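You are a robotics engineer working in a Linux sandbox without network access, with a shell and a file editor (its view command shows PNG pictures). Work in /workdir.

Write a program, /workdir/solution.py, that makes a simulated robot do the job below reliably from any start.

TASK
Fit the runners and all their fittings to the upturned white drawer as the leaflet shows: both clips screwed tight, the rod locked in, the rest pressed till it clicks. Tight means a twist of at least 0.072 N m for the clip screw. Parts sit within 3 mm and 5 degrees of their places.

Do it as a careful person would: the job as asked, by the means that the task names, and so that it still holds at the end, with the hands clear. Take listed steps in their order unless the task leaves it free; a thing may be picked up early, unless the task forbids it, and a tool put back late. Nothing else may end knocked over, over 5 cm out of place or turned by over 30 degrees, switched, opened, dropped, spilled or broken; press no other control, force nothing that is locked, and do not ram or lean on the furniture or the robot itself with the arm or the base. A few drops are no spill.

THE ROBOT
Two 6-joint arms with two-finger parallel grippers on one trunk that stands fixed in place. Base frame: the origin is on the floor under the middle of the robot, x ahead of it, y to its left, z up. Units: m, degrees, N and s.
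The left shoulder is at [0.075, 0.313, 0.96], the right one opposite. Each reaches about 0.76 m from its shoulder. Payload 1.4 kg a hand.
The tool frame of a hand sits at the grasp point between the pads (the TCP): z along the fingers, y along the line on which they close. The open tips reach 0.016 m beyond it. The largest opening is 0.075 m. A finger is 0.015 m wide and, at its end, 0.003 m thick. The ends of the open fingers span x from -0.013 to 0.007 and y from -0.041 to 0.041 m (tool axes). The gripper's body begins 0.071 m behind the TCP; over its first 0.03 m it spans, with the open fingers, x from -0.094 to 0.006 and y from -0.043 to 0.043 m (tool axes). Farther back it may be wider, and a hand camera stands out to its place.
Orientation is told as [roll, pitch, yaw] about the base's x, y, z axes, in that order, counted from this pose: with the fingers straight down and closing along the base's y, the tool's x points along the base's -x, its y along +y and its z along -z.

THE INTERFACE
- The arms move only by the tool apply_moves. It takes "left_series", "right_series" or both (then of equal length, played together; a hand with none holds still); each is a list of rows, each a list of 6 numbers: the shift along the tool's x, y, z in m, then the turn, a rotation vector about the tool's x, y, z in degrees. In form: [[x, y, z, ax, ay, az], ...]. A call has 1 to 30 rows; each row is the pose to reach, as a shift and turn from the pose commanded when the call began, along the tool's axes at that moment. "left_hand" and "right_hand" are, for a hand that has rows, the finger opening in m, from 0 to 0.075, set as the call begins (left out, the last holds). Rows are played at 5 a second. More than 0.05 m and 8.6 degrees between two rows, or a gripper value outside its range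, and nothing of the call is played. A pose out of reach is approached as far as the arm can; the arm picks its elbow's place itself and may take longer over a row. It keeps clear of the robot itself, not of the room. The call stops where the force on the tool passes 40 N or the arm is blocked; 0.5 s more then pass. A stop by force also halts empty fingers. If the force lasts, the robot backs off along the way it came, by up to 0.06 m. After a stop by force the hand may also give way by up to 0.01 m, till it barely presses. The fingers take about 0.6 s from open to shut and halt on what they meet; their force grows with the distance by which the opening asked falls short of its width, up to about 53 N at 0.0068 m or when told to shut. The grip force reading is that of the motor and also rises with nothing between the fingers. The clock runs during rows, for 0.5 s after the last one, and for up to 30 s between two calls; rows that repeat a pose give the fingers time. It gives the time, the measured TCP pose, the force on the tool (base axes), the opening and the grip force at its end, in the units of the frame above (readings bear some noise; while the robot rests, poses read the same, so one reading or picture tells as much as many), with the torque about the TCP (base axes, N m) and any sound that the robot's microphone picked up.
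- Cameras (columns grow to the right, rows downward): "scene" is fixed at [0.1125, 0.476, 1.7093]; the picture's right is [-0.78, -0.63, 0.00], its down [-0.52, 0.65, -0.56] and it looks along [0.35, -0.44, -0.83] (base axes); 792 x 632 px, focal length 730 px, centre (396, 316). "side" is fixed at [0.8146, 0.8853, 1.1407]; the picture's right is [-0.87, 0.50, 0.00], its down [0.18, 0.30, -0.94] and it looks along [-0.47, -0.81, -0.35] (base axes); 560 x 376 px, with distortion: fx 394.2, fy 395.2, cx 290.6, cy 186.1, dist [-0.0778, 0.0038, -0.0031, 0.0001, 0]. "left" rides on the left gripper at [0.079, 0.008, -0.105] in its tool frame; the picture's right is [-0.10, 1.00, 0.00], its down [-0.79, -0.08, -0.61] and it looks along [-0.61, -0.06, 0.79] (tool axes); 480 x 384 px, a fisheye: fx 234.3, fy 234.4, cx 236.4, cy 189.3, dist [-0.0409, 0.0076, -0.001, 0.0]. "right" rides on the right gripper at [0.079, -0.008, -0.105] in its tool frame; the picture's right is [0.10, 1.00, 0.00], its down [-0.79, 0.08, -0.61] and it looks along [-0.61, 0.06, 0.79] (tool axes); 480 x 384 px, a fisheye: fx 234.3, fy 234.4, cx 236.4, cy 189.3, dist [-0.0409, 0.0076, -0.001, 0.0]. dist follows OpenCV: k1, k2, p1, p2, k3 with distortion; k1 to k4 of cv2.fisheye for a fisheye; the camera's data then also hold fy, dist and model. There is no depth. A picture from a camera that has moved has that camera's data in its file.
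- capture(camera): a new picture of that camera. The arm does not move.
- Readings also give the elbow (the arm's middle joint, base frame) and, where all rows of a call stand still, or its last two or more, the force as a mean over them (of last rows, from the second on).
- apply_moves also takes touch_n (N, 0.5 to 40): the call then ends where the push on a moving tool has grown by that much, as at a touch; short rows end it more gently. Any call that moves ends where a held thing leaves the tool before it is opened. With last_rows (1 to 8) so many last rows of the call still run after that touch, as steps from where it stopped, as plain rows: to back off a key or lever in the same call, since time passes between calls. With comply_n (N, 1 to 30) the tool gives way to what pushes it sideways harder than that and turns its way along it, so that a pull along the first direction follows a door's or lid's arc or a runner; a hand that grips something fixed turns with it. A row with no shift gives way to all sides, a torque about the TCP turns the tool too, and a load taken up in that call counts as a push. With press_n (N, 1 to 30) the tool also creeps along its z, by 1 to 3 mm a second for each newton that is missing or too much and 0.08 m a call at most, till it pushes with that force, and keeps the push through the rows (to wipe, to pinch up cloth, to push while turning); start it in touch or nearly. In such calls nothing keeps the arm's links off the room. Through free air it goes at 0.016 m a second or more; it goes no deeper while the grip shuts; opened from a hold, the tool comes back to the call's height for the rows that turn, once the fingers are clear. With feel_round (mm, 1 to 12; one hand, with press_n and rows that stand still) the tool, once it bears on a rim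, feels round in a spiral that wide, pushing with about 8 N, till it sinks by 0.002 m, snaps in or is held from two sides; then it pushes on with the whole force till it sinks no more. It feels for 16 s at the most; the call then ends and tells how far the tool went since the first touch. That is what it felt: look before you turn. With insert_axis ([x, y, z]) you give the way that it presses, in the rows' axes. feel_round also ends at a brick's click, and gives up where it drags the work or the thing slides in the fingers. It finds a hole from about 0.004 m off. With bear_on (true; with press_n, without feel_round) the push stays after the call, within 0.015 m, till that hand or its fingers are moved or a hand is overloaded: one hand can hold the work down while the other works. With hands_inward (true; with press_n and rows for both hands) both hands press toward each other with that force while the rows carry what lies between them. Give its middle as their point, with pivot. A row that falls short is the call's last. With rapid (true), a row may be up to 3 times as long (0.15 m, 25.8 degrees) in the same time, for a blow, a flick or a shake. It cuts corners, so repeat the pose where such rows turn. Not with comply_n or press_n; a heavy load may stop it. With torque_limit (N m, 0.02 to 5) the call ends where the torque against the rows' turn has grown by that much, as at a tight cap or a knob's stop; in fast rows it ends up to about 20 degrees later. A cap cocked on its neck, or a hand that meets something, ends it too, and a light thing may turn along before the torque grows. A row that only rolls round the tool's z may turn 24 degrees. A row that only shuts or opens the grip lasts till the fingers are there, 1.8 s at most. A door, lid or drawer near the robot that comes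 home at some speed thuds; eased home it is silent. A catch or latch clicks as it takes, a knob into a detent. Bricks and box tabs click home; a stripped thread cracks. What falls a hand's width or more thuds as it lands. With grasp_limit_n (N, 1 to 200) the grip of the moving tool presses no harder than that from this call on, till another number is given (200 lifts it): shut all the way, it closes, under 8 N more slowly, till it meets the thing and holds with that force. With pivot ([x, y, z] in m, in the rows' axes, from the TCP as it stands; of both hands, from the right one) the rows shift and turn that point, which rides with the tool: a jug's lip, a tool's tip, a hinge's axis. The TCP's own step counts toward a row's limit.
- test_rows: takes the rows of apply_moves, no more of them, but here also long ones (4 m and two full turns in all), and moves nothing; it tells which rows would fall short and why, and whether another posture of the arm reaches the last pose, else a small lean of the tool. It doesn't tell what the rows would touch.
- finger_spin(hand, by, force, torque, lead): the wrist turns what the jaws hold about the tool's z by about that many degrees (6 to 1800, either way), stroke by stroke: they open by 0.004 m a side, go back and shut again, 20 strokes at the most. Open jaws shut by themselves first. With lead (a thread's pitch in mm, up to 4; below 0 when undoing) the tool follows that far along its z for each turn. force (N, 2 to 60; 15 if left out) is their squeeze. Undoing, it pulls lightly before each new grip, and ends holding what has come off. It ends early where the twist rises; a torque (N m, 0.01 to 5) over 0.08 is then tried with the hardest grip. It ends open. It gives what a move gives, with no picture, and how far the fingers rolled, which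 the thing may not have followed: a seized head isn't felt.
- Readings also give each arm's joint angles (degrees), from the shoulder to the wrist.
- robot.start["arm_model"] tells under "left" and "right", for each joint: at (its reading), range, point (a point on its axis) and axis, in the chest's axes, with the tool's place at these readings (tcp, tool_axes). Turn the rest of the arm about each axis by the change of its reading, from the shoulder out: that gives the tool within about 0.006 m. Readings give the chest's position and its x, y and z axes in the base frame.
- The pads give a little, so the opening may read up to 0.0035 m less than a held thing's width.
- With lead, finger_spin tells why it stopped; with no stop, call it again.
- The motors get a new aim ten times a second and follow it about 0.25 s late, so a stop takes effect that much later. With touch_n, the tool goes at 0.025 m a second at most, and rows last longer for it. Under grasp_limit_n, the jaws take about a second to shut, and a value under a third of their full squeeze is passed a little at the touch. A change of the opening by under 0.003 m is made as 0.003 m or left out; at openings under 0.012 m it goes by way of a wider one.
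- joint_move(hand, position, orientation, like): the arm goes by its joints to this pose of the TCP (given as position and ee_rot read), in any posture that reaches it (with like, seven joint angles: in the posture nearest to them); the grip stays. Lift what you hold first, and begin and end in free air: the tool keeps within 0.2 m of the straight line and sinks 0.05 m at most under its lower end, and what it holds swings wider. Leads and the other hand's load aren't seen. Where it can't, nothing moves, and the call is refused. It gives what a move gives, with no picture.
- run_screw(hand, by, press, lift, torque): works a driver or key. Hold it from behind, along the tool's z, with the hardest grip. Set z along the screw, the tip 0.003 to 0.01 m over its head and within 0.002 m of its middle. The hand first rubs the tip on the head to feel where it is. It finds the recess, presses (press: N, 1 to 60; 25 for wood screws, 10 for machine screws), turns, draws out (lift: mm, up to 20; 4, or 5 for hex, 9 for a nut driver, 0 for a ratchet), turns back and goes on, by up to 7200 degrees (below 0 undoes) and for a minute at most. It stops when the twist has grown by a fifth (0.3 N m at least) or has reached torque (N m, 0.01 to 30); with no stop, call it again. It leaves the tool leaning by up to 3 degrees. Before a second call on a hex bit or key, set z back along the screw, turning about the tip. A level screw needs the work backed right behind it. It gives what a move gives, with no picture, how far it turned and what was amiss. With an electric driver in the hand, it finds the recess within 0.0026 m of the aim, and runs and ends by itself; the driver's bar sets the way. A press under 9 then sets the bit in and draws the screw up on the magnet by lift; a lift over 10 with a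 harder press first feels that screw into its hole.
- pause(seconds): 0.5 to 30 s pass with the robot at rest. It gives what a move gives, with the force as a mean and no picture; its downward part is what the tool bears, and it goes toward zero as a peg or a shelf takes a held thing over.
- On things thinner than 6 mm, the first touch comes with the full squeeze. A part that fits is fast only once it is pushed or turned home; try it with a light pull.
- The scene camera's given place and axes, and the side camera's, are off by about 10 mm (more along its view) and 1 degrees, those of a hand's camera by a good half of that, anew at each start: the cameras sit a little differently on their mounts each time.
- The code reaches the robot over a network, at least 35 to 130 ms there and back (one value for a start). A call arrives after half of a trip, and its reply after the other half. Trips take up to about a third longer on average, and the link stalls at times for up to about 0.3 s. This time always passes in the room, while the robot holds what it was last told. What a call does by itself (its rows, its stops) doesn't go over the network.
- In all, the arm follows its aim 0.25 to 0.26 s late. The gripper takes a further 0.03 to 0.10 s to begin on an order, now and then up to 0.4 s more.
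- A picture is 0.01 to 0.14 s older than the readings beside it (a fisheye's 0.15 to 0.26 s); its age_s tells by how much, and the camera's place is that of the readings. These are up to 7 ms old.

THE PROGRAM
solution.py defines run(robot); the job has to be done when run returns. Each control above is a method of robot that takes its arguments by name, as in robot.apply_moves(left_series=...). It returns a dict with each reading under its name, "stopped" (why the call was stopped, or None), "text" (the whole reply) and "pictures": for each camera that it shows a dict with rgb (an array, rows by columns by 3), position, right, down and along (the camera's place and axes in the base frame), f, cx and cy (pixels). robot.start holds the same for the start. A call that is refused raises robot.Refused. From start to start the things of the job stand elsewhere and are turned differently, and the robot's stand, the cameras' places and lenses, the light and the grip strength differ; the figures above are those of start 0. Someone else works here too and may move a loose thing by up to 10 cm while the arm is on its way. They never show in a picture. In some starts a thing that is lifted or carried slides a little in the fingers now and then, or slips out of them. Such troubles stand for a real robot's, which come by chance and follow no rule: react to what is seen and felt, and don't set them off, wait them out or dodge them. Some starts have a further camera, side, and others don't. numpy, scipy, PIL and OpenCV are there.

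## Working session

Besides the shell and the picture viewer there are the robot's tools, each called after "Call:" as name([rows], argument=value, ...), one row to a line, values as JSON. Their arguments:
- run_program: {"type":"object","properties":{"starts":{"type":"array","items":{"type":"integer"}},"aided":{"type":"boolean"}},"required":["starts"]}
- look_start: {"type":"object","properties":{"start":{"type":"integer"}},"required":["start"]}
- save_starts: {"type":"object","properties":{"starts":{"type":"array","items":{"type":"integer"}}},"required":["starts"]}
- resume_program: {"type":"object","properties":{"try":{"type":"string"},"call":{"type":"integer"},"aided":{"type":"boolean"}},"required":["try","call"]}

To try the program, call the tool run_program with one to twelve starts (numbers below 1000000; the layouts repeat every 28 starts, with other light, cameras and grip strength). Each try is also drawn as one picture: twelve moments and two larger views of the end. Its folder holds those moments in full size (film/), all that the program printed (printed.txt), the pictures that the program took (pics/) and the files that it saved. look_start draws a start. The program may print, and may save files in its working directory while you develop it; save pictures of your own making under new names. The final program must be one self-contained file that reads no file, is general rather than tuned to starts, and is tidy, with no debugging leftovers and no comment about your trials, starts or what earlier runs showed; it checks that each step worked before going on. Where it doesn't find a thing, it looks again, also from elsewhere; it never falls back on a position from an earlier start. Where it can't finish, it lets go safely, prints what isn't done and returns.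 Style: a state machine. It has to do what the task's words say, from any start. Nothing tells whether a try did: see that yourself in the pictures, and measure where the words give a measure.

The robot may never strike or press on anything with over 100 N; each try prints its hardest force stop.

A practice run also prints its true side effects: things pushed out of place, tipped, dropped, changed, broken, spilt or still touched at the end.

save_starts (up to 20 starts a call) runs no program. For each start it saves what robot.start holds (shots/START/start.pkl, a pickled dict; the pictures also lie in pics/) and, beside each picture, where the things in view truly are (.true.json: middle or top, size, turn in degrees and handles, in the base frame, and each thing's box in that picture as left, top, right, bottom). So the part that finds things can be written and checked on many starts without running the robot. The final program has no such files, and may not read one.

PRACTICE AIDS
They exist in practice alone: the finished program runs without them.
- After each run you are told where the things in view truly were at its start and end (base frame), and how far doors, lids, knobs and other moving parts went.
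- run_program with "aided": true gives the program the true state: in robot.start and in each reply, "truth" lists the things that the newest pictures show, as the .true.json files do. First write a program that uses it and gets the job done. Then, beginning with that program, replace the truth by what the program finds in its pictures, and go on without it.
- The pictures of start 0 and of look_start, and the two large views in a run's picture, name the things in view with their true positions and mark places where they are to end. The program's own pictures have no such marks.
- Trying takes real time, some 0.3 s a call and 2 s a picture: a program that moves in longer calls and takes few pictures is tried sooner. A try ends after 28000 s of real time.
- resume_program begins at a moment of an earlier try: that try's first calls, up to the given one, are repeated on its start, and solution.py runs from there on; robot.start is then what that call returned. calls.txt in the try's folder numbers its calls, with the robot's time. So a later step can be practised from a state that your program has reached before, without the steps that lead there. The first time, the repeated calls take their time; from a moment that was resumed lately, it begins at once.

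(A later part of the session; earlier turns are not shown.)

Call:
run_program(starts=[393,395,405,406,407,412,413,345,361,369], aided=true)

```text
start 393: the program ran to its end; ended at 3022 s after 1442 calls; force stops 0; side effects: none; picture: runs/033_start393/film.png
truly, at the start (base frame, m): left locking clip middle [0.388, 0.22, 0.741], turned -90.0 degrees; right locking clip middle [0.388, -0.35, 0.741], turned -90.0 degrees; pinion rod middle [0.503, 0.33, 0.756], turned 0.0 degrees; clip screw middle [0.368, 0.28, 0.739], turned -90.0 degrees; release lever middle [0.692, 0.131, 0.727], turned -10.0 degrees; height wheel middle [0.553, 0.381, 0.731], turned 175.0 degrees; left runner middle [0.503, 0.147, 0.754], turned -90.0 degrees; end buffer middle [0.316, 0.209, 0.728], turned -178.0 degrees; soft close damper middle [0.569, 0.21, 0.743], turned -90.0 degrees; white rod bearing middle [0.543, 0.265, 0.746], turned -90.0 degrees; rod lock middle [0.608, 0.265, 0.74], turned -90.0 degrees; release lever middle [0.687, -0.373, 0.727], turned -20.0 degrees; height wheel middle [0.423, -0.41, 0.739], turned -90.0 degrees; right runner middle [0.503, -0.277, 0.754], turned -90.0 degrees; end buffer middle [0.69, -0.217, 0.728], turned -108.0 degrees; soft close damper middle [0.568, -0.34, 0.743], turned -90.0 degrees
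truly, at the end (base frame, m): left locking clip middle [0.412, 0.005, 0.808], turned -92.0 degrees; right locking clip middle [0.407, -0.139, 0.808], turned -92.0 degrees; pinion rod middle [0.596, -0.072, 0.839], turned 88.0 degrees; clip screw middle [0.4, 0.006, 0.81], turned -123.0 degrees; release lever middle [0.425, -0.01, 0.823], turned -92.0 degrees; height wheel middle [0.425, 0.016, 0.819], turned 4.0 degrees; left runner middle [0.506, 0.044, 0.821], turned -92.0 degrees; end buffer middle [0.406, 0.047, 0.831], turned -173.0 degrees; soft close damper middle [0.502, 0.044, 0.832], turned -92.0 degrees; white rod bearing middle [0.6, 0.041, 0.835], turned -92.0 degrees; rod lock middle [0.6, 0.041, 0.851], turned -92.0 degrees; release lever middle [0.421, -0.125, 0.823], turned -92.0 degrees; height wheel middle [0.419, -0.151, 0.819], turned -77.0 degrees; right runner middle [0.499, -0.183, 0.821], turned -92.0 degrees; end buffer middle [0.399, -0.18, 0.831], turned -115.0 degrees; soft close damper middle [0.495, -0.183, 0.832], turned -92.0 degrees
left: [] troubles 0 sim 3022 calls 1442 real 3570 cpu 136 rs

start 395: the program ran to its end; ended at 3149 s after 1529 calls; force stops 0; side effects: none; picture: runs/033_start395/film.png
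truly, at the start (base frame, m): left locking clip middle [0.684, 0.045, 0.738], turned 55.0 degrees; right locking clip middle [0.388, -0.4, 0.741], turned -90.0 degrees; pinion rod middle [0.503, 0.28, 0.756], turned 0.0 degrees; clip screw middle [0.368, 0.23, 0.739], turned -90.0 degrees; release lever middle [0.472, 0.17, 0.743], turned -90.0 degrees; height wheel middle [0.436, 0.324, 0.728], turned -152.0 degrees; left runner middle [0.503, 0.097, 0.754], turned -90.0 degrees; end buffer middle [0.692, 0.222, 0.728], turned 124.0 degrees; soft close damper middle [0.569, 0.16, 0.743], turned -90.0 degrees; white rod bearing middle [0.57, 0.327, 0.736], turned 89.0 degrees; rod lock middle [0.608, 0.215, 0.74], turned -90.0 degrees; release lever middle [0.472, -0.4, 0.743], turned -90.0 degrees; height wheel middle [0.423, -0.46, 0.739], turned -90.0 degrees; right runner middle [0.503, -0.327, 0.754], turned -90.0 degrees; end buffer middle [0.414, -0.56, 0.731], turned -92.0 degrees; soft close damper middle [0.692, -0.504, 0.728], turned 137.0 degrees
truly, at the end (base frame, m): left locking clip middle [0.414, -0.053, 0.808], turned -93.0 degrees; right locking clip middle [0.409, -0.197, 0.808], turned -92.0 degrees; pinion rod middle [0.598, -0.131, 0.839], turned -92.0 degrees; clip screw middle [0.402, -0.052, 0.81], turned -179.0 degrees; release lever middle [0.427, -0.067, 0.823], turned -92.0 degrees; height wheel middle [0.427, -0.041, 0.819], turned -23.0 degrees; left runner middle [0.509, -0.015, 0.821], turned -92.0 degrees; end buffer middle [0.409, -0.011, 0.831], turned 152.0 degrees; soft close damper middle [0.504, -0.015, 0.832], turned -92.0 degrees; white rod bearing middle [0.603, -0.018, 0.835], turned 88.0 degrees; rod lock middle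 [0.603, -0.014, 0.851], turned -92.0 degrees; clip screw middle [0.397, -0.196, 0.81], turned -129.0 degrees; release lever middle [0.422, -0.183, 0.823], turned -91.0 degrees; height wheel middle [0.42, -0.209, 0.819], turned -17.0 degrees; right runner middle [0.5, -0.242, 0.821], turned -92.0 degrees; end buffer middle [0.4, -0.238, 0.831], turned -74.0 degrees
left: ['left lock'] troubles 1 sim 3148 calls 1529 real 3320 cpu 147 rs

start 405: the program ran to its end; ended at 3127 s after 1479 calls; force stops 0; side effects: none; picture: runs/033_start405/film.png
truly, at the start (base frame, m): left locking clip middle [0.388, 0.22, 0.741], turned -90.0 degrees; right locking clip middle [0.388, -0.35, 0.741], turned -90.0 degrees; pinion rod middle [0.503, 0.33, 0.756], turned 0.0 degrees; clip screw middle [0.368, 0.28, 0.739], turned -90.0 degrees; release lever middle [0.472, 0.22, 0.743], turned -90.0 degrees; height wheel middle [0.423, 0.28, 0.739], turned -90.0 degrees; left runner middle [0.503, 0.147, 0.754], turned -90.0 degrees; end buffer middle [0.478, 0.28, 0.741], turned -90.0 degrees; soft close damper middle [0.692, 0.008, 0.728], turned -168.0 degrees; white rod bearing middle [0.49, 0.377, 0.736], turned 90.0 degrees; rod lock middle [0.698, 0.268, 0.727], turned -141.0 degrees; clip screw middle [0.368, -0.41, 0.739], turned -90.0 degrees; release lever middle [0.425, -0.511, 0.727], turned 99.0 degrees; height wheel middle [0.423, -0.41, 0.739], turned -90.0 degrees; right runner middle [0.503, -0.277, 0.754], turned -90.0 degrees; end buffer middle [0.478, -0.41, 0.741], turned -90.0 degrees
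truly, at the end (base frame, m): left locking clip middle [0.421, 0.008, 0.808], turned -90.0 degrees; right locking clip middle [0.421, -0.135, 0.808], turned -90.0 degrees; pinion rod middle [0.607, -0.064, 0.839], turned -90.0 degrees; clip screw middle [0.409, 0.008, 0.815], turned 179.0 degrees; release lever middle [0.434, -0.006, 0.823], turned -90.0 degrees; height wheel middle [0.433, 0.02, 0.819], turned -1.0 degrees; left runner middle [0.514, 0.05, 0.821], turned -90.0 degrees; end buffer middle [0.414, 0.05, 0.831], turned -164.0 degrees; soft close damper middle [0.51, 0.05, 0.832], turned -91.0 degrees; white rod bearing middle [0.608, 0.049, 0.835], turned 90.0 degrees; rod lock middle [0.419, 0.236, 0.745], turned 150.0 degrees; clip screw middle [0.408, -0.136, 0.815], turned -75.0 degrees; release lever middle [0.434, -0.121, 0.823], turned -90.0 degrees; height wheel middle [0.433, -0.147, 0.819], turned -177.0 degrees; right runner middle [0.513, -0.178, 0.821], turned -90.0 degrees; end buffer middle [0.413, -0.177, 0.831], turned -135.0 degrees
left: ['left lock'] troubles 4 sim 3127 calls 1479 real 3121 cpu 171 rs

start 406: the program ran to its end; ended at 2001 s after 969 calls; force stops 0; side effects: none; picture: runs/033_start406/film.png
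truly, at the start (base frame, m): left locking clip middle [0.238, 0.37, 0.741], turned -90.0 degrees; right locking clip middle [0.238, -0.2, 0.741], turned -90.0 degrees; pinion rod middle [0.353, 0.481, 0.756], turned 0.0 degrees; clip screw middle [0.168, 0.415, 0.723], turned -107.0 degrees; release lever middle [0.542, 0.37, 0.727], turned 172.0 degrees; height wheel middle [0.17, 0.468, 0.73], turned 167.0 degrees; left runner middle [0.353, 0.297, 0.754], turned -90.0 degrees; end buffer middle [0.306, 0.546, 0.728], turned -157.0 degrees; soft close damper middle [0.418, 0.36, 0.743], turned -90.0 degrees; white rod bearing middle [0.393, 0.415, 0.746], turned -90.0 degrees; rod lock middle [0.458, 0.415, 0.74], turned -90.0 degrees; clip screw middle [0.218, -0.26, 0.739], turned -90.0 degrees; release lever middle [0.322, -0.2, 0.743], turned -90.0 degrees; height wheel middle [0.273, -0.26, 0.739], turned -90.0 degrees; right runner middle [0.353, -0.127, 0.754], turned -90.0 degrees; end buffer middle [0.539, -0.193, 0.728], turned 103.0 degrees
truly, at the end (base frame, m): left locking clip middle [0.268, 0.166, 0.808], turned -90.0 degrees; right locking clip middle [0.267, 0.021, 0.808], turned -90.0 degrees; pinion rod middle [0.454, 0.093, 0.839], turned -90.0 degrees; clip screw middle [0.255, 0.165, 0.815], turned 59.0 degrees; release lever middle [0.281, 0.152, 0.823], turned -91.0 degrees; height wheel middle [0.28, 0.178, 0.819], turned 55.0 degrees; left runner middle [0.361, 0.206, 0.821], turned -91.0 degrees; end buffer middle [0.261, 0.207, 0.831], turned -120.0 degrees; soft close damper middle [0.356, 0.207, 0.832], turned -91.0 degrees; white rod bearing middle [0.455, 0.206, 0.835], turned -90.0 degrees; rod lock middle [0.455, 0.206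, 0.851], turned -91.0 degrees; release lever middle [0.28, 0.035, 0.823], turned -90.0 degrees; height wheel middle [0.279, 0.009, 0.819], turned 121.0 degrees; right runner middle [0.359, -0.021, 0.821], turned -90.0 degrees; end buffer middle [0.259, -0.021, 0.831], turned -45.0 degrees; soft close damper middle [0.355, -0.021, 0.832], turned -90.0 degrees
left: [] troubles 12 sim 2001 calls 969 real 2160 cpu 124 rss

start 407: the program ran to its end; ended at 1169 s after 541 calls; force stops 0; side effects: none; picture: runs/033_start407/film.png
truly, at the start (base frame, m): left locking clip middle [0.238, 0.27, 0.741], turned -90.0 degrees; right locking clip middle [0.238, -0.3, 0.741], turned -90.0 degrees; pinion rod middle [0.353, 0.38, 0.756], turned 0.0 degrees; clip screw middle [0.218, 0.33, 0.739], turned -90.0 degrees; release lever middle [0.322, 0.27, 0.743], turned -90.0 degrees; height wheel middle [0.278, 0.431, 0.731], turned -2.0 degrees; left runner middle [0.561, 0.352, 0.733], turned -178.0 degrees; end buffer middle [0.328, 0.33, 0.741], turned -90.0 degrees; soft close damper middle [0.419, 0.26, 0.743], turned -90.0 degrees; white rod bearing middle [0.393, 0.315, 0.746], turned -90.0 degrees; rod lock middle [0.458, 0.315, 0.74], turned -90.0 degrees; clip screw middle [0.218, -0.36, 0.739], turned -90.0 degrees; release lever middle [0.322, -0.3, 0.743], turned -90.0 degrees; height wheel middle [0.273, -0.36, 0.739], turned -90.0 degrees; right runner middle [0.353, -0.227, 0.754], turned -90.0 degrees; end buffer middle [0.374, -0.457, 0.728], turned 48.0 degrees
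truly, at the end (base frame, m): left locking clip middle [0.264, 0.057, 0.808], turned -89.0 degrees; right locking clip middle [0.264, -0.088, 0.808], turned -90.0 degrees; pinion rod middle [0.452, -0.016, 0.839], turned -90.0 degrees; clip screw middle [0.252, 0.056, 0.815], turned -151.0 degrees; release lever middle [0.278, 0.043, 0.823], turned -88.0 degrees; height wheel middle [0.276, 0.069, 0.819], turned -162.0 degrees; left runner middle [0.358, 0.098, 0.821], turned -90.0 degrees; end buffer middle [0.258, 0.098, 0.831], turned -167.0 degrees; soft close damper middle [0.353, 0.098, 0.832], turned -90.0 degrees; white rod bearing middle [0.452, 0.098, 0.835], turned -90.0 degrees; rod lock middle [0.452, 0.098, 0.851], turned 90.0 degrees; clip screw middle [0.252, -0.088, 0.815], turned -148.0 degrees; release lever middle [0.277, -0.074, 0.823], turned -90.0 degrees; height wheel middle [0.276, -0.1, 0.819], turned 136.0 degrees; right runner middle [0.357, -0.13, 0.821], turned -90.0 degrees; end buffer middle [0.257, -0.13, 0.831], turned -81.0 degrees
left: [] troubles 1 sim 1169 calls 541 real 1425 cpu 52 rss

start 412: the program ran to its end; ended at 1484 s after 658 calls; force stops 1, the hardest at 40 N; side effects: none; picture: runs/033_start412/film.png
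truly, at the start (base frame, m): left locking clip middle [0.238, 0.27, 0.741], turned -90.0 degrees; right locking clip middle [0.534, -0.32, 0.738], turned 95.0 degrees; pinion rod middle [0.353, 0.38, 0.756], turned 0.0 degrees; clip screw middle [0.392, 0.471, 0.723], turned -154.0 degrees; release lever middle [0.314, 0.433, 0.727], turned -85.0 degrees; height wheel middle [0.273, 0.33, 0.739], turned -90.0 degrees; left runner middle [0.353, 0.197, 0.754], turned -90.0 degrees; end buffer middle [0.414, 0.433, 0.728], turned 51.0 degrees; soft close damper middle [0.419, 0.26, 0.743], turned -90.0 degrees; white rod bearing middle [0.546, 0.177, 0.731], turned -80.0 degrees; rod lock middle [0.458, 0.315, 0.74], turned -90.0 degrees; clip screw middle [0.218, -0.36, 0.739], turned -90.0 degrees; release lever middle [0.322, -0.3, 0.743], turned -90.0 degrees; height wheel middle [0.273, -0.36, 0.739], turned -90.0 degrees; right runner middle [0.353, -0.227, 0.754], turned -90.0 degrees; end buffer middle [0.328, -0.36, 0.741], turned -90.0 degrees
truly, at the end (base frame, m): left locking clip middle [0.266, 0.056, 0.808], turned -90.0 degrees; right locking clip middle [0.266, -0.087, 0.808], turned -90.0 degrees; pinion rod middle [0.452, -0.014, 0.839], turned -90.0 degrees; clip screw middle [0.253, 0.056, 0.815], turned 61.0 degrees; release lever middle [0.279, 0.042, 0.823], turned -90.0 degrees; height wheel middle [0.278, 0.068, 0.819], turned -1.0 degrees; left runner middle [0.358, 0.098, 0.821], turned -90.0 degrees; end buffer middle [0.258, 0.099, 0.831], turned -27.0 degrees; soft close damper middle [0.354, 0.099, 0.832], turned -90.0 degrees; white rod bearing middle [0.452, 0.098, 0.835], turned 90.0 degrees; rod lock middle [0.452, 0.098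, 0.851], turned -90.0 degrees; clip screw middle [0.254, -0.087, 0.815], turned -14.0 degrees; release lever middle [0.279, -0.073, 0.823], turned -89.0 degrees; height wheel middle [0.278, -0.099, 0.819], turned 120.0 degrees; right runner middle [0.359, -0.129, 0.821], turned -90.0 degrees; end buffer middle [0.259, -0.129, 0.831], turned -151.0 degrees
left: [] troubles 4 sim 1484 calls 658 real 1773 cpu 57 rss

start 413: the program ran to its end; ended at 3343 s after 1584 calls; force stops 0; side effects: none; picture: runs/033_start413/film.png
truly, at the start (base frame, m): left locking clip middle [0.438, 0.22, 0.741], turned -90.0 degrees; right locking clip middle [0.438, -0.35, 0.741], turned -90.0 degrees; pinion rod middle [0.553, 0.33, 0.756], turned 0.0 degrees; clip screw middle [0.418, 0.28, 0.739], turned -90.0 degrees; release lever middle [0.522, 0.22, 0.743], turned -90.0 degrees; height wheel middle [0.396, 0.373, 0.73], turned 25.0 degrees; left runner middle [0.553, 0.147, 0.754], turned -90.0 degrees; end buffer middle [0.739, 0.128, 0.728], turned 23.0 degrees; soft close damper middle [0.619, 0.21, 0.743], turned -90.0 degrees; white rod bearing middle [0.534, 0.384, 0.731], turned -38.0 degrees; rod lock middle [0.658, 0.265, 0.74], turned -90.0 degrees; release lever middle [0.416, -0.505, 0.727], turned -112.0 degrees; height wheel middle [0.369, -0.45, 0.731], turned 50.0 degrees; right runner middle [0.553, -0.277, 0.754], turned -90.0 degrees; end buffer middle [0.528, -0.41, 0.741], turned -90.0 degrees; soft close damper middle [0.748, -0.168, 0.728], turned 142.0 degrees
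truly, at the end (base frame, m): left locking clip middle [0.464, -0.007, 0.808], turned -93.0 degrees; right locking clip middle [0.457, -0.151, 0.808], turned -93.0 degrees; pinion rod middle [0.457, 0.219, 0.748], turned -92.0 degrees; clip screw middle [0.452, -0.006, 0.81], turned 166.0 degrees; release lever middle [0.476, -0.021, 0.823], turned -92.0 degrees; height wheel middle [0.477, 0.005, 0.819], turned -178.0 degrees; left runner middle [0.559, 0.03, 0.821], turned -93.0 degrees; end buffer middle [0.459, 0.035, 0.831], turned -172.0 degrees; soft close damper middle [0.555, 0.031, 0.832], turned -93.0 degrees; white rod bearing middle [0.653, 0.026, 0.835], turned 87.0 degrees; rod lock middle [0.67, 0.241, 0.74], turned -93.0 degrees; release lever middle [0.471, -0.137, 0.823], turned -92.0 degrees; height wheel middle [0.468, -0.163, 0.819], turned 39.0 degrees; right runner middle [0.548, -0.197, 0.821], turned -93.0 degrees; end buffer middle [0.448, -0.192, 0.831], turned -152.0 degrees; soft close damper middle [0.544, -0.197, 0.832], turned -93.0 degrees
left: ['rod', 'right lock', 'left lock'] troubles 0 sim 3343 calls 1584 real 3544 cpu 204 rs

start 345: the program ran to its end; ended at 2057 s after 1012 calls; force stops 0; side effects: none; picture: runs/033_start345/film.png
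truly, at the start (base frame, m): left locking clip middle [0.238, 0.32, 0.741], turned -90.0 degrees; right locking clip middle [0.238, -0.25, 0.741], turned -90.0 degrees; pinion rod middle [0.353, 0.43, 0.756], turned 0.0 degrees; clip screw middle [0.218, 0.38, 0.739], turned -90.0 degrees; release lever middle [0.55, 0.291, 0.729], turned 10.0 degrees; height wheel middle [0.188, 0.475, 0.728], turned 170.0 degrees; left runner middle [0.353, 0.247, 0.754], turned -90.0 degrees; end buffer middle [0.538, 0.325, 0.728], turned 65.0 degrees; soft close damper middle [0.419, 0.31, 0.743], turned -90.0 degrees; white rod bearing middle [0.393, 0.365, 0.746], turned -90.0 degrees; rod lock middle [0.458, 0.365, 0.74], turned -90.0 degrees; clip screw middle [0.218, -0.31, 0.739], turned -90.0 degrees; release lever middle [0.322, -0.25, 0.743], turned -90.0 degrees; height wheel middle [0.278, -0.403, 0.73], turned -67.0 degrees; right runner middle [0.353, -0.177, 0.754], turned -90.0 degrees; end buffer middle [0.3, -0.412, 0.728], turned -58.0 degrees
truly, at the end (base frame, m): left locking clip middle [0.27, 0.112, 0.808], turned -90.0 degrees; right locking clip middle [0.269, -0.032, 0.808], turned -91.0 degrees; pinion rod middle [0.456, 0.038, 0.839], turned -90.0 degrees; clip screw middle [0.258, 0.113, 0.815], turned -91.0 degrees; release lever middle [0.283, 0.098, 0.823], turned -91.0 degrees; height wheel middle [0.282, 0.124, 0.819], turned 86.0 degrees; left runner middle [0.363, 0.154, 0.821], turned -91.0 degrees; end buffer middle [0.263, 0.155, 0.831], turned 81.0 degrees; soft close damper middle [0.359, 0.154, 0.832], turned -91.0 degrees; white rod bearing middle [0.457, 0.152, 0.835], turned -90.0 degrees; rod lock middle [0.457, 0.152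, 0.851], turned -90.0 degrees; clip screw middle [0.257, -0.031, 0.815], turned -45.0 degrees; release lever middle [0.282, -0.018, 0.823], turned -91.0 degrees; height wheel middle [0.281, -0.044, 0.819], turned -173.0 degrees; right runner middle [0.361, -0.074, 0.821], turned -91.0 degrees; end buffer middle [0.261, -0.073, 0.831], turned 45.0 degrees
left: [] troubles 2 sim 2057 calls 1012 real 2160 cpu 147 rs

start 361: the program ran to its end; ended at 1453 s after 672 calls; force stops 1, the hardest at 40 N; side effects: none; picture: runs/033_start361/film.png
truly, at the start (base frame, m): left locking clip middle [0.338, 0.32, 0.741], turned -90.0 degrees; right locking clip middle [0.338, -0.25, 0.741], turned -90.0 degrees; pinion rod middle [0.453, 0.43, 0.756], turned 0.0 degrees; clip screw middle [0.318, 0.38, 0.739], turned -90.0 degrees; release lever middle [0.422, 0.32, 0.743], turned -90.0 degrees; height wheel middle [0.373, 0.38, 0.739], turned -90.0 degrees; left runner middle [0.453, 0.247, 0.754], turned -90.0 degrees; end buffer middle [0.375, 0.476, 0.728], turned 89.0 degrees; soft close damper middle [0.519, 0.31, 0.743], turned -90.0 degrees; white rod bearing middle [0.539, 0.487, 0.731], turned 98.0 degrees; rod lock middle [0.558, 0.365, 0.74], turned -90.0 degrees; clip screw middle [0.318, -0.31, 0.739], turned -90.0 degrees; release lever middle [0.422, -0.25, 0.743], turned -90.0 degrees; height wheel middle [0.269, -0.297, 0.729], turned 82.0 degrees; right runner middle [0.453, -0.177, 0.754], turned -90.0 degrees; end buffer middle [0.428, -0.31, 0.741], turned -90.0 degrees
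truly, at the end (base frame, m): left locking clip middle [0.364, 0.107, 0.808], turned -89.0 degrees; right locking clip middle [0.364, -0.037, 0.808], turned -90.0 degrees; pinion rod middle [0.551, 0.035, 0.839], turned -90.0 degrees; clip screw middle [0.352, 0.106, 0.815], turned -149.0 degrees; release lever middle [0.378, 0.093, 0.823], turned -89.0 degrees; height wheel middle [0.376, 0.119, 0.819], turned -1.0 degrees; left runner middle [0.457, 0.148, 0.821], turned -90.0 degrees; end buffer middle [0.357, 0.148, 0.831], turned 45.0 degrees; soft close damper middle [0.453, 0.148, 0.832], turned -90.0 degrees; white rod bearing middle [0.551, 0.148, 0.835], turned 90.0 degrees; rod lock middle [0.551, 0.148, 0.851], turned -90.0 degrees; clip screw middle [0.352, -0.038, 0.815], turned -89.0 degrees; release lever middle [0.377, -0.024, 0.823], turned -91.0 degrees; height wheel middle [0.376, -0.05, 0.819], turned 14.0 degrees; right runner middle [0.457, -0.08, 0.821], turned -90.0 degrees; end buffer middle [0.357, -0.08, 0.831], turned -90.0 degrees
left: [] troubles 3 sim 1452 calls 672 real 1875 cpu 54 rss

start 369: the program ran to its end; ended at 1484 s after 697 calls; force stops 0; side effects: none; picture: runs/033_start369/film.png
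truly, at the start (base frame, m): left locking clip middle [0.338, 0.32, 0.741], turned -90.0 degrees; right locking clip middle [0.338, -0.25, 0.741], turned -90.0 degrees; pinion rod middle [0.453, 0.43, 0.756], turned 0.0 degrees; clip screw middle [0.318, 0.38, 0.739], turned -90.0 degrees; release lever middle [0.422, 0.32, 0.743], turned -90.0 degrees; height wheel middle [0.669, 0.409, 0.728], turned 94.0 degrees; left runner middle [0.453, 0.247, 0.754], turned -90.0 degrees; end buffer middle [0.375, 0.479, 0.728], turned 130.0 degrees; soft close damper middle [0.646, 0.333, 0.728], turned 178.0 degrees; white rod bearing middle [0.493, 0.365, 0.746], turned -90.0 degrees; rod lock middle [0.558, 0.365, 0.74], turned -90.0 degrees; release lever middle [0.422, -0.25, 0.743], turned -90.0 degrees; height wheel middle [0.269, -0.332, 0.728], turned -14.0 degrees; right runner middle [0.453, -0.177, 0.754], turned -90.0 degrees; end buffer middle [0.64, -0.349, 0.728], turned 113.0 degrees; soft close damper middle [0.518, -0.24, 0.743], turned -90.0 degrees
truly, at the end (base frame, m): left locking clip middle [0.372, 0.106, 0.808], turned -88.0 degrees; right locking clip middle [0.375, -0.038, 0.808], turned -90.0 degrees; pinion rod middle [0.56, 0.038, 0.839], turned -89.0 degrees; clip screw middle [0.36, 0.106, 0.815], turned -29.0 degrees; release lever middle [0.386, 0.093, 0.823], turned -88.0 degrees; height wheel middle [0.384, 0.119, 0.819], turned 123.0 degrees; left runner middle [0.464, 0.15, 0.821], turned -89.0 degrees; end buffer middle [0.364, 0.148, 0.831], turned 97.0 degrees; soft close damper middle [0.46, 0.15, 0.832], turned -89.0 degrees; white rod bearing middle [0.558, 0.151, 0.835], turned -89.0 degrees; rod lock middle [0.558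, 0.151, 0.851], turned -89.0 degrees; clip screw middle [0.363, -0.038, 0.815], turned -44.0 degrees; release lever middle [0.388, -0.024, 0.823], turned -90.0 degrees; height wheel middle [0.387, -0.05, 0.819], turned -85.0 degrees; right runner middle [0.469, -0.078, 0.821], turned -89.0 degrees; end buffer middle [0.369, -0.08, 0.831], turned 146.0 degrees
left: [] troubles 0 sim 1484 calls 697 real 1759 cpu 78 rss
```

```bash
cd /workdir && python tools/brief.py runs/033_start* | cut -c1-260
```

```text
# runs/033_start345
  119 +41  left clip:  Stg.pc
  160 +38  right clip:  Stg.pc
  198 +42  right screw:  Stg...c =
  240 +66  left screw:  St! Stg...c =
  306 +43  left lever:  Lt ? Lt
  349 +43  left wheel:  Ltg_
  392 +0   left lever:  Lt
  392 +86  right wheel:  ?!
  478 +0   left lever:  Lt
  478 +164 right wheel:  ?
  642 +0   left lever:  Lt
  642 +181 right wheel:  ?
  823 +0   left lever:  Lt
  823 +178 right wheel:  ?
 1001 +0   left lever:  Lt
 1001 +98  right wheel:  ?
 1099 +52  left lever:  LtD ?
 1151 +15  right wheel:  ?
 1166 +16  left buffer:  ?
 1182 +15  right buffer:  ?
 1197 +12  right lock:  ?
 1209 +99  left lever:  Ltg_ Ltg...Pc
 1308 +50  left wheel:  Ltg...Pc
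 1358 +38  right lever:  Stg.Pc
 1396 +84  right wheel:  Ltg_ Ltg.Pc
 1480 +48  right runner:  Stg...pPc
 1528 +50  left runner:  Stg..pPc
 1578 +41  left damper:  Stg..Pc
 1619 +78  left buffer:  Ltg_ Ltg.Pc
 1697 +37  right damper:  Stg.Pc
 1734 +81  right buffer:  Ltg_ Ltg..Pc
 1815 +43  right bearing:  Stg..pPc
 1858 +41  left bearing:  Stg.pPc
 1899 +39  rod:  Stg.pc
 1938 +42  right lock:  Ltg.Pc
 1980 +77  left lock:  Stg.PcD
# runs/033_start361
   90 +39  left clip:  Stg.pc
  129 +41  right clip:  Stg.pc
  170 +34  right screw:  Stg.c =
  204 +37  left screw:  Stg.c =
  241 +63  left lever:  Stg.6pPc
  304 +52  left wheel:  Stg.4Pc
  356 +74  right lever:  Stg! ? Ltg.Pc
  430 +0   right wheel:  Lt
  430 +50  right bearing:  Ltg_
  480 +253 right wheel:  Ltg.28_ Ltg!.Pc
  733 +78  right runner:  Stg.5pPc
  811 +59  left runner:  Stg.ppPc
  870 +73  left damper:  Stg.6Pc
  943 +75  left buffer:  Lt! Ltg.Pc
 1018 +90  right damper:  St Stg..Pc
 1108 +44  right buffer:  Stg.Pc
 1152 +49  right bearing:  Ltg..pPc
 1201 +109 left bearing:  Ltg_ Ltg..pPc
 1310 +54  rod:  Stg...pc
 1364 +39  right lock:  Stg.Pc
 1403 +49  left lock:  Stg.Pc
# runs/033_start369
  120 +44  left clip:  Stg.pc
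  164 +48  right clip:  Stg...pc
  212 +40  right screw:  Stg..c =
  252 +38  left screw:  Stg.c =
  290 +33  left lever:  Stg.Pc
  323 +95  left wheel:  Ltg_ Ltg.Pc
  418 +41  right lever:  Stg.Pc
  459 +0   right wheel:  Lt
  459 +44  right buffer:  LRg_
  503 +0   right wheel:  Lt
  503 +59  right bearing:  Ltg_
  562 +48  right wheel:  LtD ?
  610 +19  left damper:  ?
  629 +11  left buffer:  ?
  640 +84  right wheel:  Ltg_ Ltg.pPc
  724 +53  right runner:  Stg...pPc
  777 +46  left runner:  Stg.pPc
  823 +120 left damper:  Ltg_ Ltg_ Ltg.Pc
  943 +81  left buffer:  Ltg.8pPc
 1024 +39  right damper:  Stg.Pc
 1063 +48  right buffer:  Ltg.Pc
 1111 +127 right bearing:  Lt ? Ltg_ Ltg.4pPc
 1238 +56  left bearing:  Stg.4pPc
 1294 +44  rod:  Stg.pc
 1338 +39  right lock:  Stg.Pc
 1377 +107 left lock:  Stg..PcD
# runs/033_start393
  101 +58  left clip:  Stg...pc
  159 +44  right clip:  Stg.pc
  203 +294 right screw:  Stg.c =s17xT
  497 +413 left screw:  Stg.5c =s19xTs4T
  910 +0   left lever:  LN
  910 +38  left buffer:  Ltg_
  948 +57  left lever:  LND ?
 1005 +21  left wheel:  ?
 1026 +14  right lever:  ?
 1040 +18  right buffer:  ?
 1058 +24  right bearing:  ?
 1082 +166 left lever:  LRg_ Lt ? Ltg_ Ltg...pPc
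 1248 +122 left wheel:  Lt ? Ltg_ Ltg.Pc
 1370 +108 right lever:  LR ? LRD ?
 1478 +20  right buffer:  ?
 1498 +14  right bearing:  ?
 1512 +146 right lever:  LRg_ Lt ? Ltg_ Ltg.4pPc
 1658 +40  right wheel:  Stg.pPc
 1698 +45  right runner:  Stg.pPc
 1743 +48  left runner:  Stg.pPc
 1791 +115 left damper:  Stg.12Pc
 1906 +47  left buffer:  Ltg.Pc
 1953 +50  right damper:  Stg..pPc
 2003 +107 right buffer:  Ltk ? LRD ?
 2110 +11  right bearing:  ?
 2121 +62  right buffer:  LtD ?
 2183 +12  right bearing:  ?
 2195 +62  right buffer:  Ltg.4pPc
 2257 +99  right bearing:  Ltg_ Ltg...ppPc
 2356 +70  left bearing:  Stg.4ppPc
 2426 +412 rod:  Stg.28_ Lt ? Ltg..pc
 2838 +60  right lock:  Stg..Pc
 2898 +124 left lock:  Stg.PcDD
# runs/033_start395
  100 +59  left clip:  LtD ?
  159 +24  left wheel:  ?
  183 +12  left buffer:  ?
  195 +13  right damper:  ?
  208 +10  right buffer:  ?
  218 +14  left bearing:  ?
  232 +58  left clip:  LRD ?
  290 +13  left wheel:  ?
  303 +11  left buffer:  ?
  314 +19  right damper:  ?
  333 +14  right buffer:  ?
  347 +20  left bearing:  ?
  367 +107 left clip:  Lt ? LtD ?
  474 +13  left wheel:  ?
  487 +12  left buffer:  ?
  499 +13  right damper:  ?
  512 +14  right buffer:  ?
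  526 +16  left bearing:  ?
  542 +224 left clip:  Lt ? LRk ? Lt ? Ltg_ Ltg..pc
  766 +47  right clip:  Stg..pc
  813 +292 right screw:  Stg..c =s20xT
 1105 +313 left screw:  Stg.4c =s5xs6xTxT
 1418 +33  left lever:  Stg.Pc
 1451 +62  left wheel:  Ltg...Pc
 1513 +50  right lever:  Stg...Pc
 1563 +45  right wheel:  Stg..Pc
 1608 +46  right runner:  Stg.pPc
 1654 +41  left runner:  Stg.pPc
 1695 +46  left damper:  Stg...Pc
 1741 +151 left buffer:  Lt ? Ltg_ Ltg.Pc
 1892 +70  right damper:  LND ?
 1962 +12  right buffer:  ?
 1974 +16  left bearing:  ?
 1990 +198 right damper:  LNk ? LRg_ Ltg.10Pc
 2188 +187 right buffer:  Ltg_ Ltg_ Lt ? Ltg...Pc
 2375 +43  right bearing:  Stg.pPc
 2418 +89  left bearing:  Ltg_ Ltg.pPc
 2507 +270 rod:  Stg.21!.13pc
 2777 +43  right lock:  Stg.Pc
 2820 +328 left lock:  Stg..p4c =t =t ?DDD
# runs/033_start405
  116 +70  left clip:  Stg...pc
  186 +39  right clip:  Stg.pc
  225 +44  right screw:  Stg..c =
  269 +43  left screw:  Stg.c =
  312 +33  left lever:  Stg.Pc
  345 +36  left wheel:  Stg.Pc
  381 +141 right lever:  Ltg_ Ltg_ Ltg.Pc
  522 +44  right wheel:  Stg.Pc
  566 +54  right runner:  Stg...pPc
  620 +64  left runner:  Stg..pPc
  684 +78  left damper:  LND ?!
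  762 +15  right bearing:  ?
  777 +17  left bearing:  ?
  794 +10  left lock:  ?
  804 +88  left damper:  ? LND ?
  892 +43  right bearing:  ?!
  935 +16  left bearing:  ?
  951 +11  left lock:  ?
  962 +0   left damper:  LR
  962 +34  right bearing:  ?
  996 +58  left damper:  LRD ?
 1054 +17  right bearing:  ?
 1071 +16  left bearing:  ?
 1087 +11  left lock:  ?
 1098 +74  left damper:  LND ?
 1172 +11  right bearing:  ?
 1183 +16  left bearing:  ?
 1199 +11  left lock:  ?
 1210 +680 left damper:  LNk ? LRk ? LR ? LRk ? LRg_ Ltg_ Ltg_ Ltg_ Ltg_ Ltg_ Ltg_ Ltg_ Ltg_ Lt ? Ltg_ Ltg.Pc
 1890 +44  left buffer:  Stg..Pc
 1934 +72  right damper:  Stg..pPc
 2006 +58  right buffer:  Stg.5pPc
 2064 +141 right bearing:  Lt ? LRg_ Ltg..pPc
 2205 +107 left bearing:  Ltg_ Ltg.4pPc
 2312 +89  rod:  Stg..p.pc
 2401 +57  right lock:  Stg.Pc
 2458 +669 left lock:  Lt!! Ltk ? Lt ? Ltk ? Ltg.14_ Ltg_ Lt ? Lt ? Ltg_DDD
# runs/033_start406
  135 +39  left clip:  Stg.pc
  174 +42  right clip:  Stg.pc
  216 +37  right screw:  Stg.c =
  253 +0   left screw:  Lt
  253 +39  left wheel:  LR0 ?
  292 +0   left screw:  Lt
  292 +165 left wheel:  Ltg!11_
  457 +0   left screw:  Lt
  457 +45  left lever:  Ltg_
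  502 +53  left screw:  LtD ?
  555 +9   left buffer:  ?
  564 +16  right buffer:  ?
  580 +12  right bearing:  ?
  592 +53  left screw:  LtD ?
  645 +11  left buffer:  ?
  656 +27  right buffer:  ?
  683 +24  right bearing:  ?
  707 +161 left screw:  Lt0 ? Ltg_ Ltg.c =
  868 +93  left lever:  Ltg! ? Ltg..Pc
  961 +42  left wheel:  Ltg.pPc
 1003 +56  right lever:  Stg...Pc
 1059 +149 right wheel:  Stg_ Lt ? Ltg...pPc
 1208 +52  right runner:  Stg...pPc
 1260 +49  left runner:  Stg..pPc
 1309 +36  left damper:  Stg.pPc
 1345 +153 left buffer:  Ltg_ Ltg_ Ltg.5Pc
 1498 +49  right damper:  Stg..Pc
 1547 +101 right buffer:  Ltg_ Ltg...Pc
 1648 +105 right bearing:  Ltg_ Ltg...pPc
 1753 +49  left bearing:  Stg.ppPc
 1802 +55  rod:  Stg..pc
 1857 +42  right lock:  Stg..Pc
 1899 +102 left lock:  Stg..PcD
# runs/033_start407
   90 +50  left clip:  Stg..pc
  140 +46  right clip:  Stg..pc
  186 +57  right screw:  St! Stg..c =
  243 +47  left screw:  Stg...c =
  290 +36  left lever:  Stg.Pc
  326 +98  left wheel:  Ltg_ Ltg.Pc
  424 +50  right lever:  Stg..Pc
  474 +47  right wheel:  Stg..Pc
  521 +42  right runner:  Stg.pPc
  563 +151 left runner:  Ltg_ ? Ltg_ Ltg..pPc
  714 +47  left damper:  Stg.Pc
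  761 +53  left buffer:  Stg..Pc
  814 +45  right damper:  Ltg.Pc
  859 +77  right buffer:  LRg_ Ltg.pPc
  936 +51  right bearing:  Stg...pPc
  987 +45  left bearing:  Stg.pPc
 1032 +39  rod:  Stg.pc
 1071 +51  right lock:  Stg.Pc
 1122 +47  left lock:  Stg.Pc
# runs/033_start412
  110 +45  left clip:  Stg..pc
  155 +113 right clip:  Ltg!_ Ltg.pc
  268 +51  right screw:  Stg...c =
  319 +43  left screw:  Ltg.c =
  362 +228 left lever:  Ltg!_ Lt0 ? Lt! Lt! Ltg_ Lt ? Ltg.4Pc
  590 +43  left wheel:  Stg..pPc
  633 +51  right lever:  Stg...Pc
  684 +51  right wheel:  Stg.pPc
  735 +41  right runner:  Stg.pPc
  776 +47  left runner:  Stg.pPc
  823 +52  left damper:  Stg.4Pc
  875 +94  left buffer:  Ltg_ Ltg.pPc
  969 +85  right damper:  Ltg.5Pc
 1054 +101 right buffer:  Stg.13Pc
 1155 +41  right bearing:  Stg.pPc
 1196 +142 left bearing:  Ltg_ Ltg.9ppPc
 1338 +52  rod:  Stg.pc
 1390 +43  right lock:  Stg.Pc
 1433 +51  left lock:  Stg.Pc
# runs/033_start413
  151 +41  left clip:  Stg.pc
  192 +39  right clip:  Stg.pc
  231 +255 right screw:  Stg.c =s18xT
  486 +335 left screw:  Stg.c =s18xTxT
  821 +45  left lever:  Stg...Pc
  866 +92  left wheel:  Ltg_ Ltg.pPc
  958 +122 right lever:  LRg_ Ltg.p4c =tgPc
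 1080 +0   right wheel:  Lt
 1080 +0   right damper:  LN
 1080 +0   right wheel:  Lt
 1080 +0   right lock:  LN
 1080 +51  right wheel:  LtD ?
 1131 +19  left buffer:  ?
 1150 +14  right damper:  ?
 1164 +11  right bearing:  ?
 1175 +16  left bearing:  ?
 1191 +18  right lock:  ?
 1209 +49  right wheel:  Ltg.Pc
 1258 +59  right runner:  Stg.4pPc
 1317 +81  left runner:  Stg.6pPc
 1398 +49  left damper:  Stg...Pc
 1447 +0   left buffer:  LN
 1447 +57  right bearing:  Ltg_
 1504 +73  left buffer:  LND ?
 1577 +16  right damper:  ?
 1593 +18  left bearing:  ?
 1611 +21  right lock:  ?
 1632 +77  left buffer:  LND ?
 1709 +21  right damper:  ?
 1730 +22  left bearing:  ?
 1752 +19  right lock:  ?
 1771 +117 left buffer:  LNk ? LtD ?
 1888 +23  right damper:  ?
 1911 +29  left bearing:  ?
 1940 +23  right lock:  ?
 1963 +245 left buffer:  LRk ? LR ? LRk ? LR0 ? LRD ?
 2208 +20  right damper:  ?
 2228 +17  left bearing:  ?
 2245 +19  right lock:  ?
 2264 +54  left buffer:  Ltg..Pc
 2318 +71  right damper:  LND ?
 2389 +16  left bearing:  ?
 2405 +18  right lock:  ?
 2423 +58  right damper:  LND ?
 2481 +16  left bearing:  ?
 2497 +18  right lock:  ?
 2515 +242 right damper:  LN ? LRk ? LNk ? LRk ? LRg_ Ltg_ Ltg.pPc
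 2757 +51  right buffer:  Stg...pPc
 2808 +49  right bearing:  Ltg.pPc
 2857 +60  left bearing:  Ltg..pPc
 2917 +426 rod:  Stg.28_D4
```

```bash
cd /workdir && cat tools/lg.sh; sh tools/lg.sh 033_start413 2917 3200 | cut -c1-200 | head -90
```

```text
#!/bin/sh
# lg.sh run_start t0 t1 [extra exclusion]
awk -v a=$2 -v b=$3 '{t=$1; if ($1 ~ /^#/) {t=substr($2,3)} } t+0>=a && t+0<=b' /workdir/runs/$1/log.txt | grep -v " go [0-9]* 0$\|view \|cover${4:+\\|$4}" | sed 's/-0\.0/0/g; s/\.0\b//g' | cut -c1-170
 2917 check 0.66 [0.1 0.1 0.7 1.1 0 0.1] (snap) TRUE([97.9 114.9 115] 90 0)
 2917 == rod slot 0 #1361 [0 395 36] tilt 0
 2917 take L 0.1/1.1 w8 o22 lean30c cz0 tip [-2.8 0 4.5] c [0 1 0] 
 2921 hover 0.51 0.91 [0.4 -0.2 0 0 0.1 -0.1] tilt 0/9 ERR[-6 -0.2 0]
 2927 reach 1 [-0.9 -0.7 2] [-0.7 -0.3 1] [0.1 0.3 1.7 2.6 -1.7 -0.2]
 2929 shut 0.0066 0.00827 59.9
 2929 held 0.37 0.37 65 [0.2 -0.2 -0.1 -0.1 0.2 -0.1] tilt 180/10 ERR[-5.2 -0.4 -0.1]
 2932 leave (True lean33c cz0.3 [99 0 119] tilt 165)
 2936 held 0.48 0.48 65 [0 -0.2 0 0.1 0.1 0.1] tilt 165/5 ERR[0.8 6.8 -0.5]
 2943 dab [0 0 0] [-0.5 -3.5 15.5 -0.7 0.5 -0.4] TRUE([98.8 -10.1 136] -90 4)
 2948 dab [0.2 1.2 0] [-0.2 -0.9 15 -1 0.9 -0.1] TRUE([98.8 -7.1 135] -90 4)
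 2948 held 0.51 0.51 64 [0 0 0 0 -0.9 -0.1] tilt 166/4 ERR[0.5 6.9 -1.1]
 2954 dab [0.3 2 0] [-0.2 0 16 -0.7 0.4 -0.2] TRUE([98.8 -6.1 136] -90 4)
 2959 dab [0.3 2.4 0] [0 0.5 14.3 -0.8 0.9 -0.1] TRUE([98.8 -5.1 135] -90 4)
 2964 dab [0.3 3 0] [1.2 -0.2 14.5 -0.5 0.4 -0.1] TRUE([98.8 -7.1 135] -90 4)
 2970 dab [-0.4 3.5 0] [-0.3 0.2 14.4 -0.5 0.3 -0.1] TRUE([98.8 -5.1 135] -90 4)
 2970 held 0.5 0.5 63 [-0.2 -0.1 -0.1 0 -1.4 0] tilt 165/4 ERR[0.4 6.1 -1.2]
 2975 dab [-0.1 4.2 0] [0 1.4 14.7 -0.8 0.6 0] TRUE([98.8 -4.1 135] -90 3)
 2981 dab [0.1 1.2 0] [0.9 -1.1 15.1 -0.6 0.2 -0.6] TRUE([99.8 -7.1 135] -90 4)
 2986 dab [-0.6 1.1 0] [0.9 -2.2 14.3 -1.1 0.7 0] TRUE([98.8 -8.1 134] -90 4)
 2991 dab [-1.3 1.6 0] [-1 -2.4 14.1 -1.1 0.7 -0.2] TRUE([97.8 -8.1 135] -90 4)
 2991 held 0.44 0.44 66 [-0.2 0 -0.1 0.1 -1 0.2] tilt 166/4 ERR[0.3 6 -1.8]
 2997 dab [-1.6 4.2 0] [-2.4 0.2 15.4 -1.2 0.8 -0.5] TRUE([96.8 -5.1 136] -90 3)
 3002 dab [-0.8 5 0] [0.4 1.4 15 -0.8 0.3 -0.5] TRUE([98.8 -4.1 135] -90 3)
 3008 dab [-1.2 2.5 0] [-1.1 -0.6 15 -0.9 0.6 -0.2] TRUE([97.8 -6.1 135] -90 3)
 3013 dab [-1.4 4.9 0] [-0.9 2.9 14.6 -0.3 0.2 0.4] TRUE([97.8 -2.1 135] -89 3)
 3013 held 0.47 0.47 65 [-0.5 0 -0.3 0 -0.6 -0.1] tilt 165/3 ERR[0.5 5.5 -0.7]
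 3016 leave (True lean30c cz0.3 [99 0 119] tilt 165)
 3017 held 0.5 0.5 66 [-0.1 0.1 -0.1 0 -0.5 0] tilt 165/3 ERR[0.8 5 -0.9]
 3024 dab [0 0 0] [-0.2 -1.7 14.1 -0.4 0.7 0] TRUE([98.8 -6.1 135] -89 3)
 3029 dab [0.1 0.8 0] [0.5 -1.2 14.1 -0.4 0.3 0] TRUE([98.8 -5.1 135] -90 3)
 3029 held 0.46 0.46 69 [-0.2 0 -0.1 0 -1 0] tilt 165/3 ERR[0.5 4 -1.4]
 3035 dab [-0.1 1.6 0] [0.3 -2 14.5 -1 0.5 -0.2] TRUE([98.8 -6.1 135] -90 3)
 3040 dab [-0.2 2.5 0] [-0.2 -0.2 14.5 -0.6 0.3 0] TRUE([98.8 -4.1 135] -90 3)
 3045 dab [-0.2 3.2 0] [0.4 0.7 13.8 -0.8 0.4 0.2] TRUE([98.8 -4.1 135] -90 3)
 3051 dab [-0.8 3.8 0] [-4.4 7 12.1 1 1.3 0.1] TRUE([93.8 1.9 133] -90 1)
 3051 held 0.19 0.19 68 [-0.2 0 -0.1 0 -0.1 0.1] tilt 166/1 ERR[0.8 4.7 -1.1]
 3056 dab [0.6 1.9 0] [-1.1 4.6 2.1 0.9 1.1 0.1] TRUE([97.8 -0.1 121] -89 1)
 3062 anchor [1.8 -1.9 6 -0.5 -0.4 -0.1]
 3064 anchor [-1.6 2.3 -10.6 0.7 0.7 0.1]
 3066 anchor [3.3 -2.1 13 -0.8 -1 -0.1]
 3068 anchor [-1.3 0.9 -5.5 0.5 0.6 0.1]
 3070 anchor [-2.9 2 -9.2 0.6 0.9 0.1]
 3072 anchor [-0.5 0.5 2.6 -0.2 -0.2 0]
 3074 anchor [-0.8 0.3 -3.4 0.3 0.1 0]
 3074 held 0.48 0.48 67 [-0.4 0 -0.2 0 0.1 0.1] tilt 166/1 ERR[0.4 4.5 -0.7]
 3081 dab [-0.5 1.5 0] [-0.5 0 15.5 -0.3 0 -0.2] TRUE([98.8 -4.1 135] -90 3)
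 3086 dab [-0.2 2.3 0] [-0.9 0.9 15.1 -0.2 0.4 0.2] TRUE([98.8 -3.1 135] -89 3)
 3092 dab [0.2 2.8 0] [-0.4 3.7 15 0.2 0.5 0.4] TRUE([97.8 -1.1 135] -89 2)
 3092 held 0.52 0.52 67 [-0.3 0 -0.2 0 -1 -0.1] tilt 166/2 ERR[0.7 5.4 -0.4]
 3097 dab [0.4 2.2 0] [-1.1 4.8 0.5 1.3 1.1 0] TRUE([97.8 1.9 120] -89 1)
 3103 anchor [0.2 -0.3 -0.2 0 0.1 0]
 3105 anchor [-0.1 0.2 3 0 -0.2 0]
 3107 anchor [0.9 -2.2 5.8 -0.5 -0.7 -0.2]
 3107 held 0.5 0.5 69 [-0.2 0.1 -0.1 0 -0.3 0] tilt 165/2 ERR[0.4 3.2 -0.2]
 3114 dab [0 2 0] [0.8 0.8 15.6 -0.2 -0.2 -0.1] TRUE([98.8 -3.1 135] -90 3)
 3119 dab [-0.5 2.4 0] [-0.6 -0.6 15.4 -0.1 -0.4 -0.1] TRUE([98.8 -3.1 135] -90 3)
 3124 dab [-0.4 3.3 0] [0.7 1.9 14.9 -0.2 -0.4 0.6] TRUE([98.8 -2.1 135] -89 3)
 3124 held 0.48 0.48 70 [-0.2 -0.1 -0.2 0 -0.3 0.1] tilt 165/3 ERR[0.2 3.4 -0.9]
 3127 leave (False lean23c cz0 [-90 300 27.7] tilt 180)
 3132 held 0.41 0.41 70 [0.3 0 0.1 -0.1 -0.7 -0.2] tilt 179/14 ERR[1.2 4.5 -1]
 3143 laid [-91.7 302.2 28.2] TRUE([-91.8 297.1 28] -89 18)
 3149 sighting ((rod 0.5)) 0.42 tilt 3/18 ERR[0.7 5.5 -0.8]
 3154 sighting ((rod 0.6)) 0.5 tilt 2/18 ERR[1.9 0.7 -0.3]
 3158 sighting ((rod 0.61)) 0.47 tilt 1/18 ERR[1.4 0.6 0.6]
 3158 TIME
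 3158 drag left 0.07 lean20f cz0 [-56.7 395 33.6]
 3175 reach 3 [-5.3 1 -1.6] [-0.7 0.9 -1] [0.1 0.3 1.7 2.6 -1.7 -0.2]
 3177 pull 6 0.3233 [-1.3 0.1 -9.5] 0.0199
 3178 pull 7 0.6252 [-4 -1.2 -10] 0.0199
 3179 pull 8 0.4515 [-4.7 -0.7 -10.8] 0.0199
 3180 pull 9 0.4692 [-6.3 -0.4 -11.5] 0.0199
 3181 pull 10 0.8906 [-5.9 -0.3 -10.8] 0.0199
 3182 pull 11 1.802 [-8.9 -1.1 -10.9] 0.0199
 3183 pull 12 2.626 [-14.1 -1 -9.5] 0.0199
 3184 pull 12 9.19 [-9.4 -0.7 -9.5] 0.0199
 3185 pull 12 24.74 [-14.4 -0.6 -9.6] 0.02
 3186 pull 12 45.67 [-16 -0.9 -9.2] 0.02
 3187 pull 12 67.23 [-18.9 -0.6 -9.2] 0.0199
```

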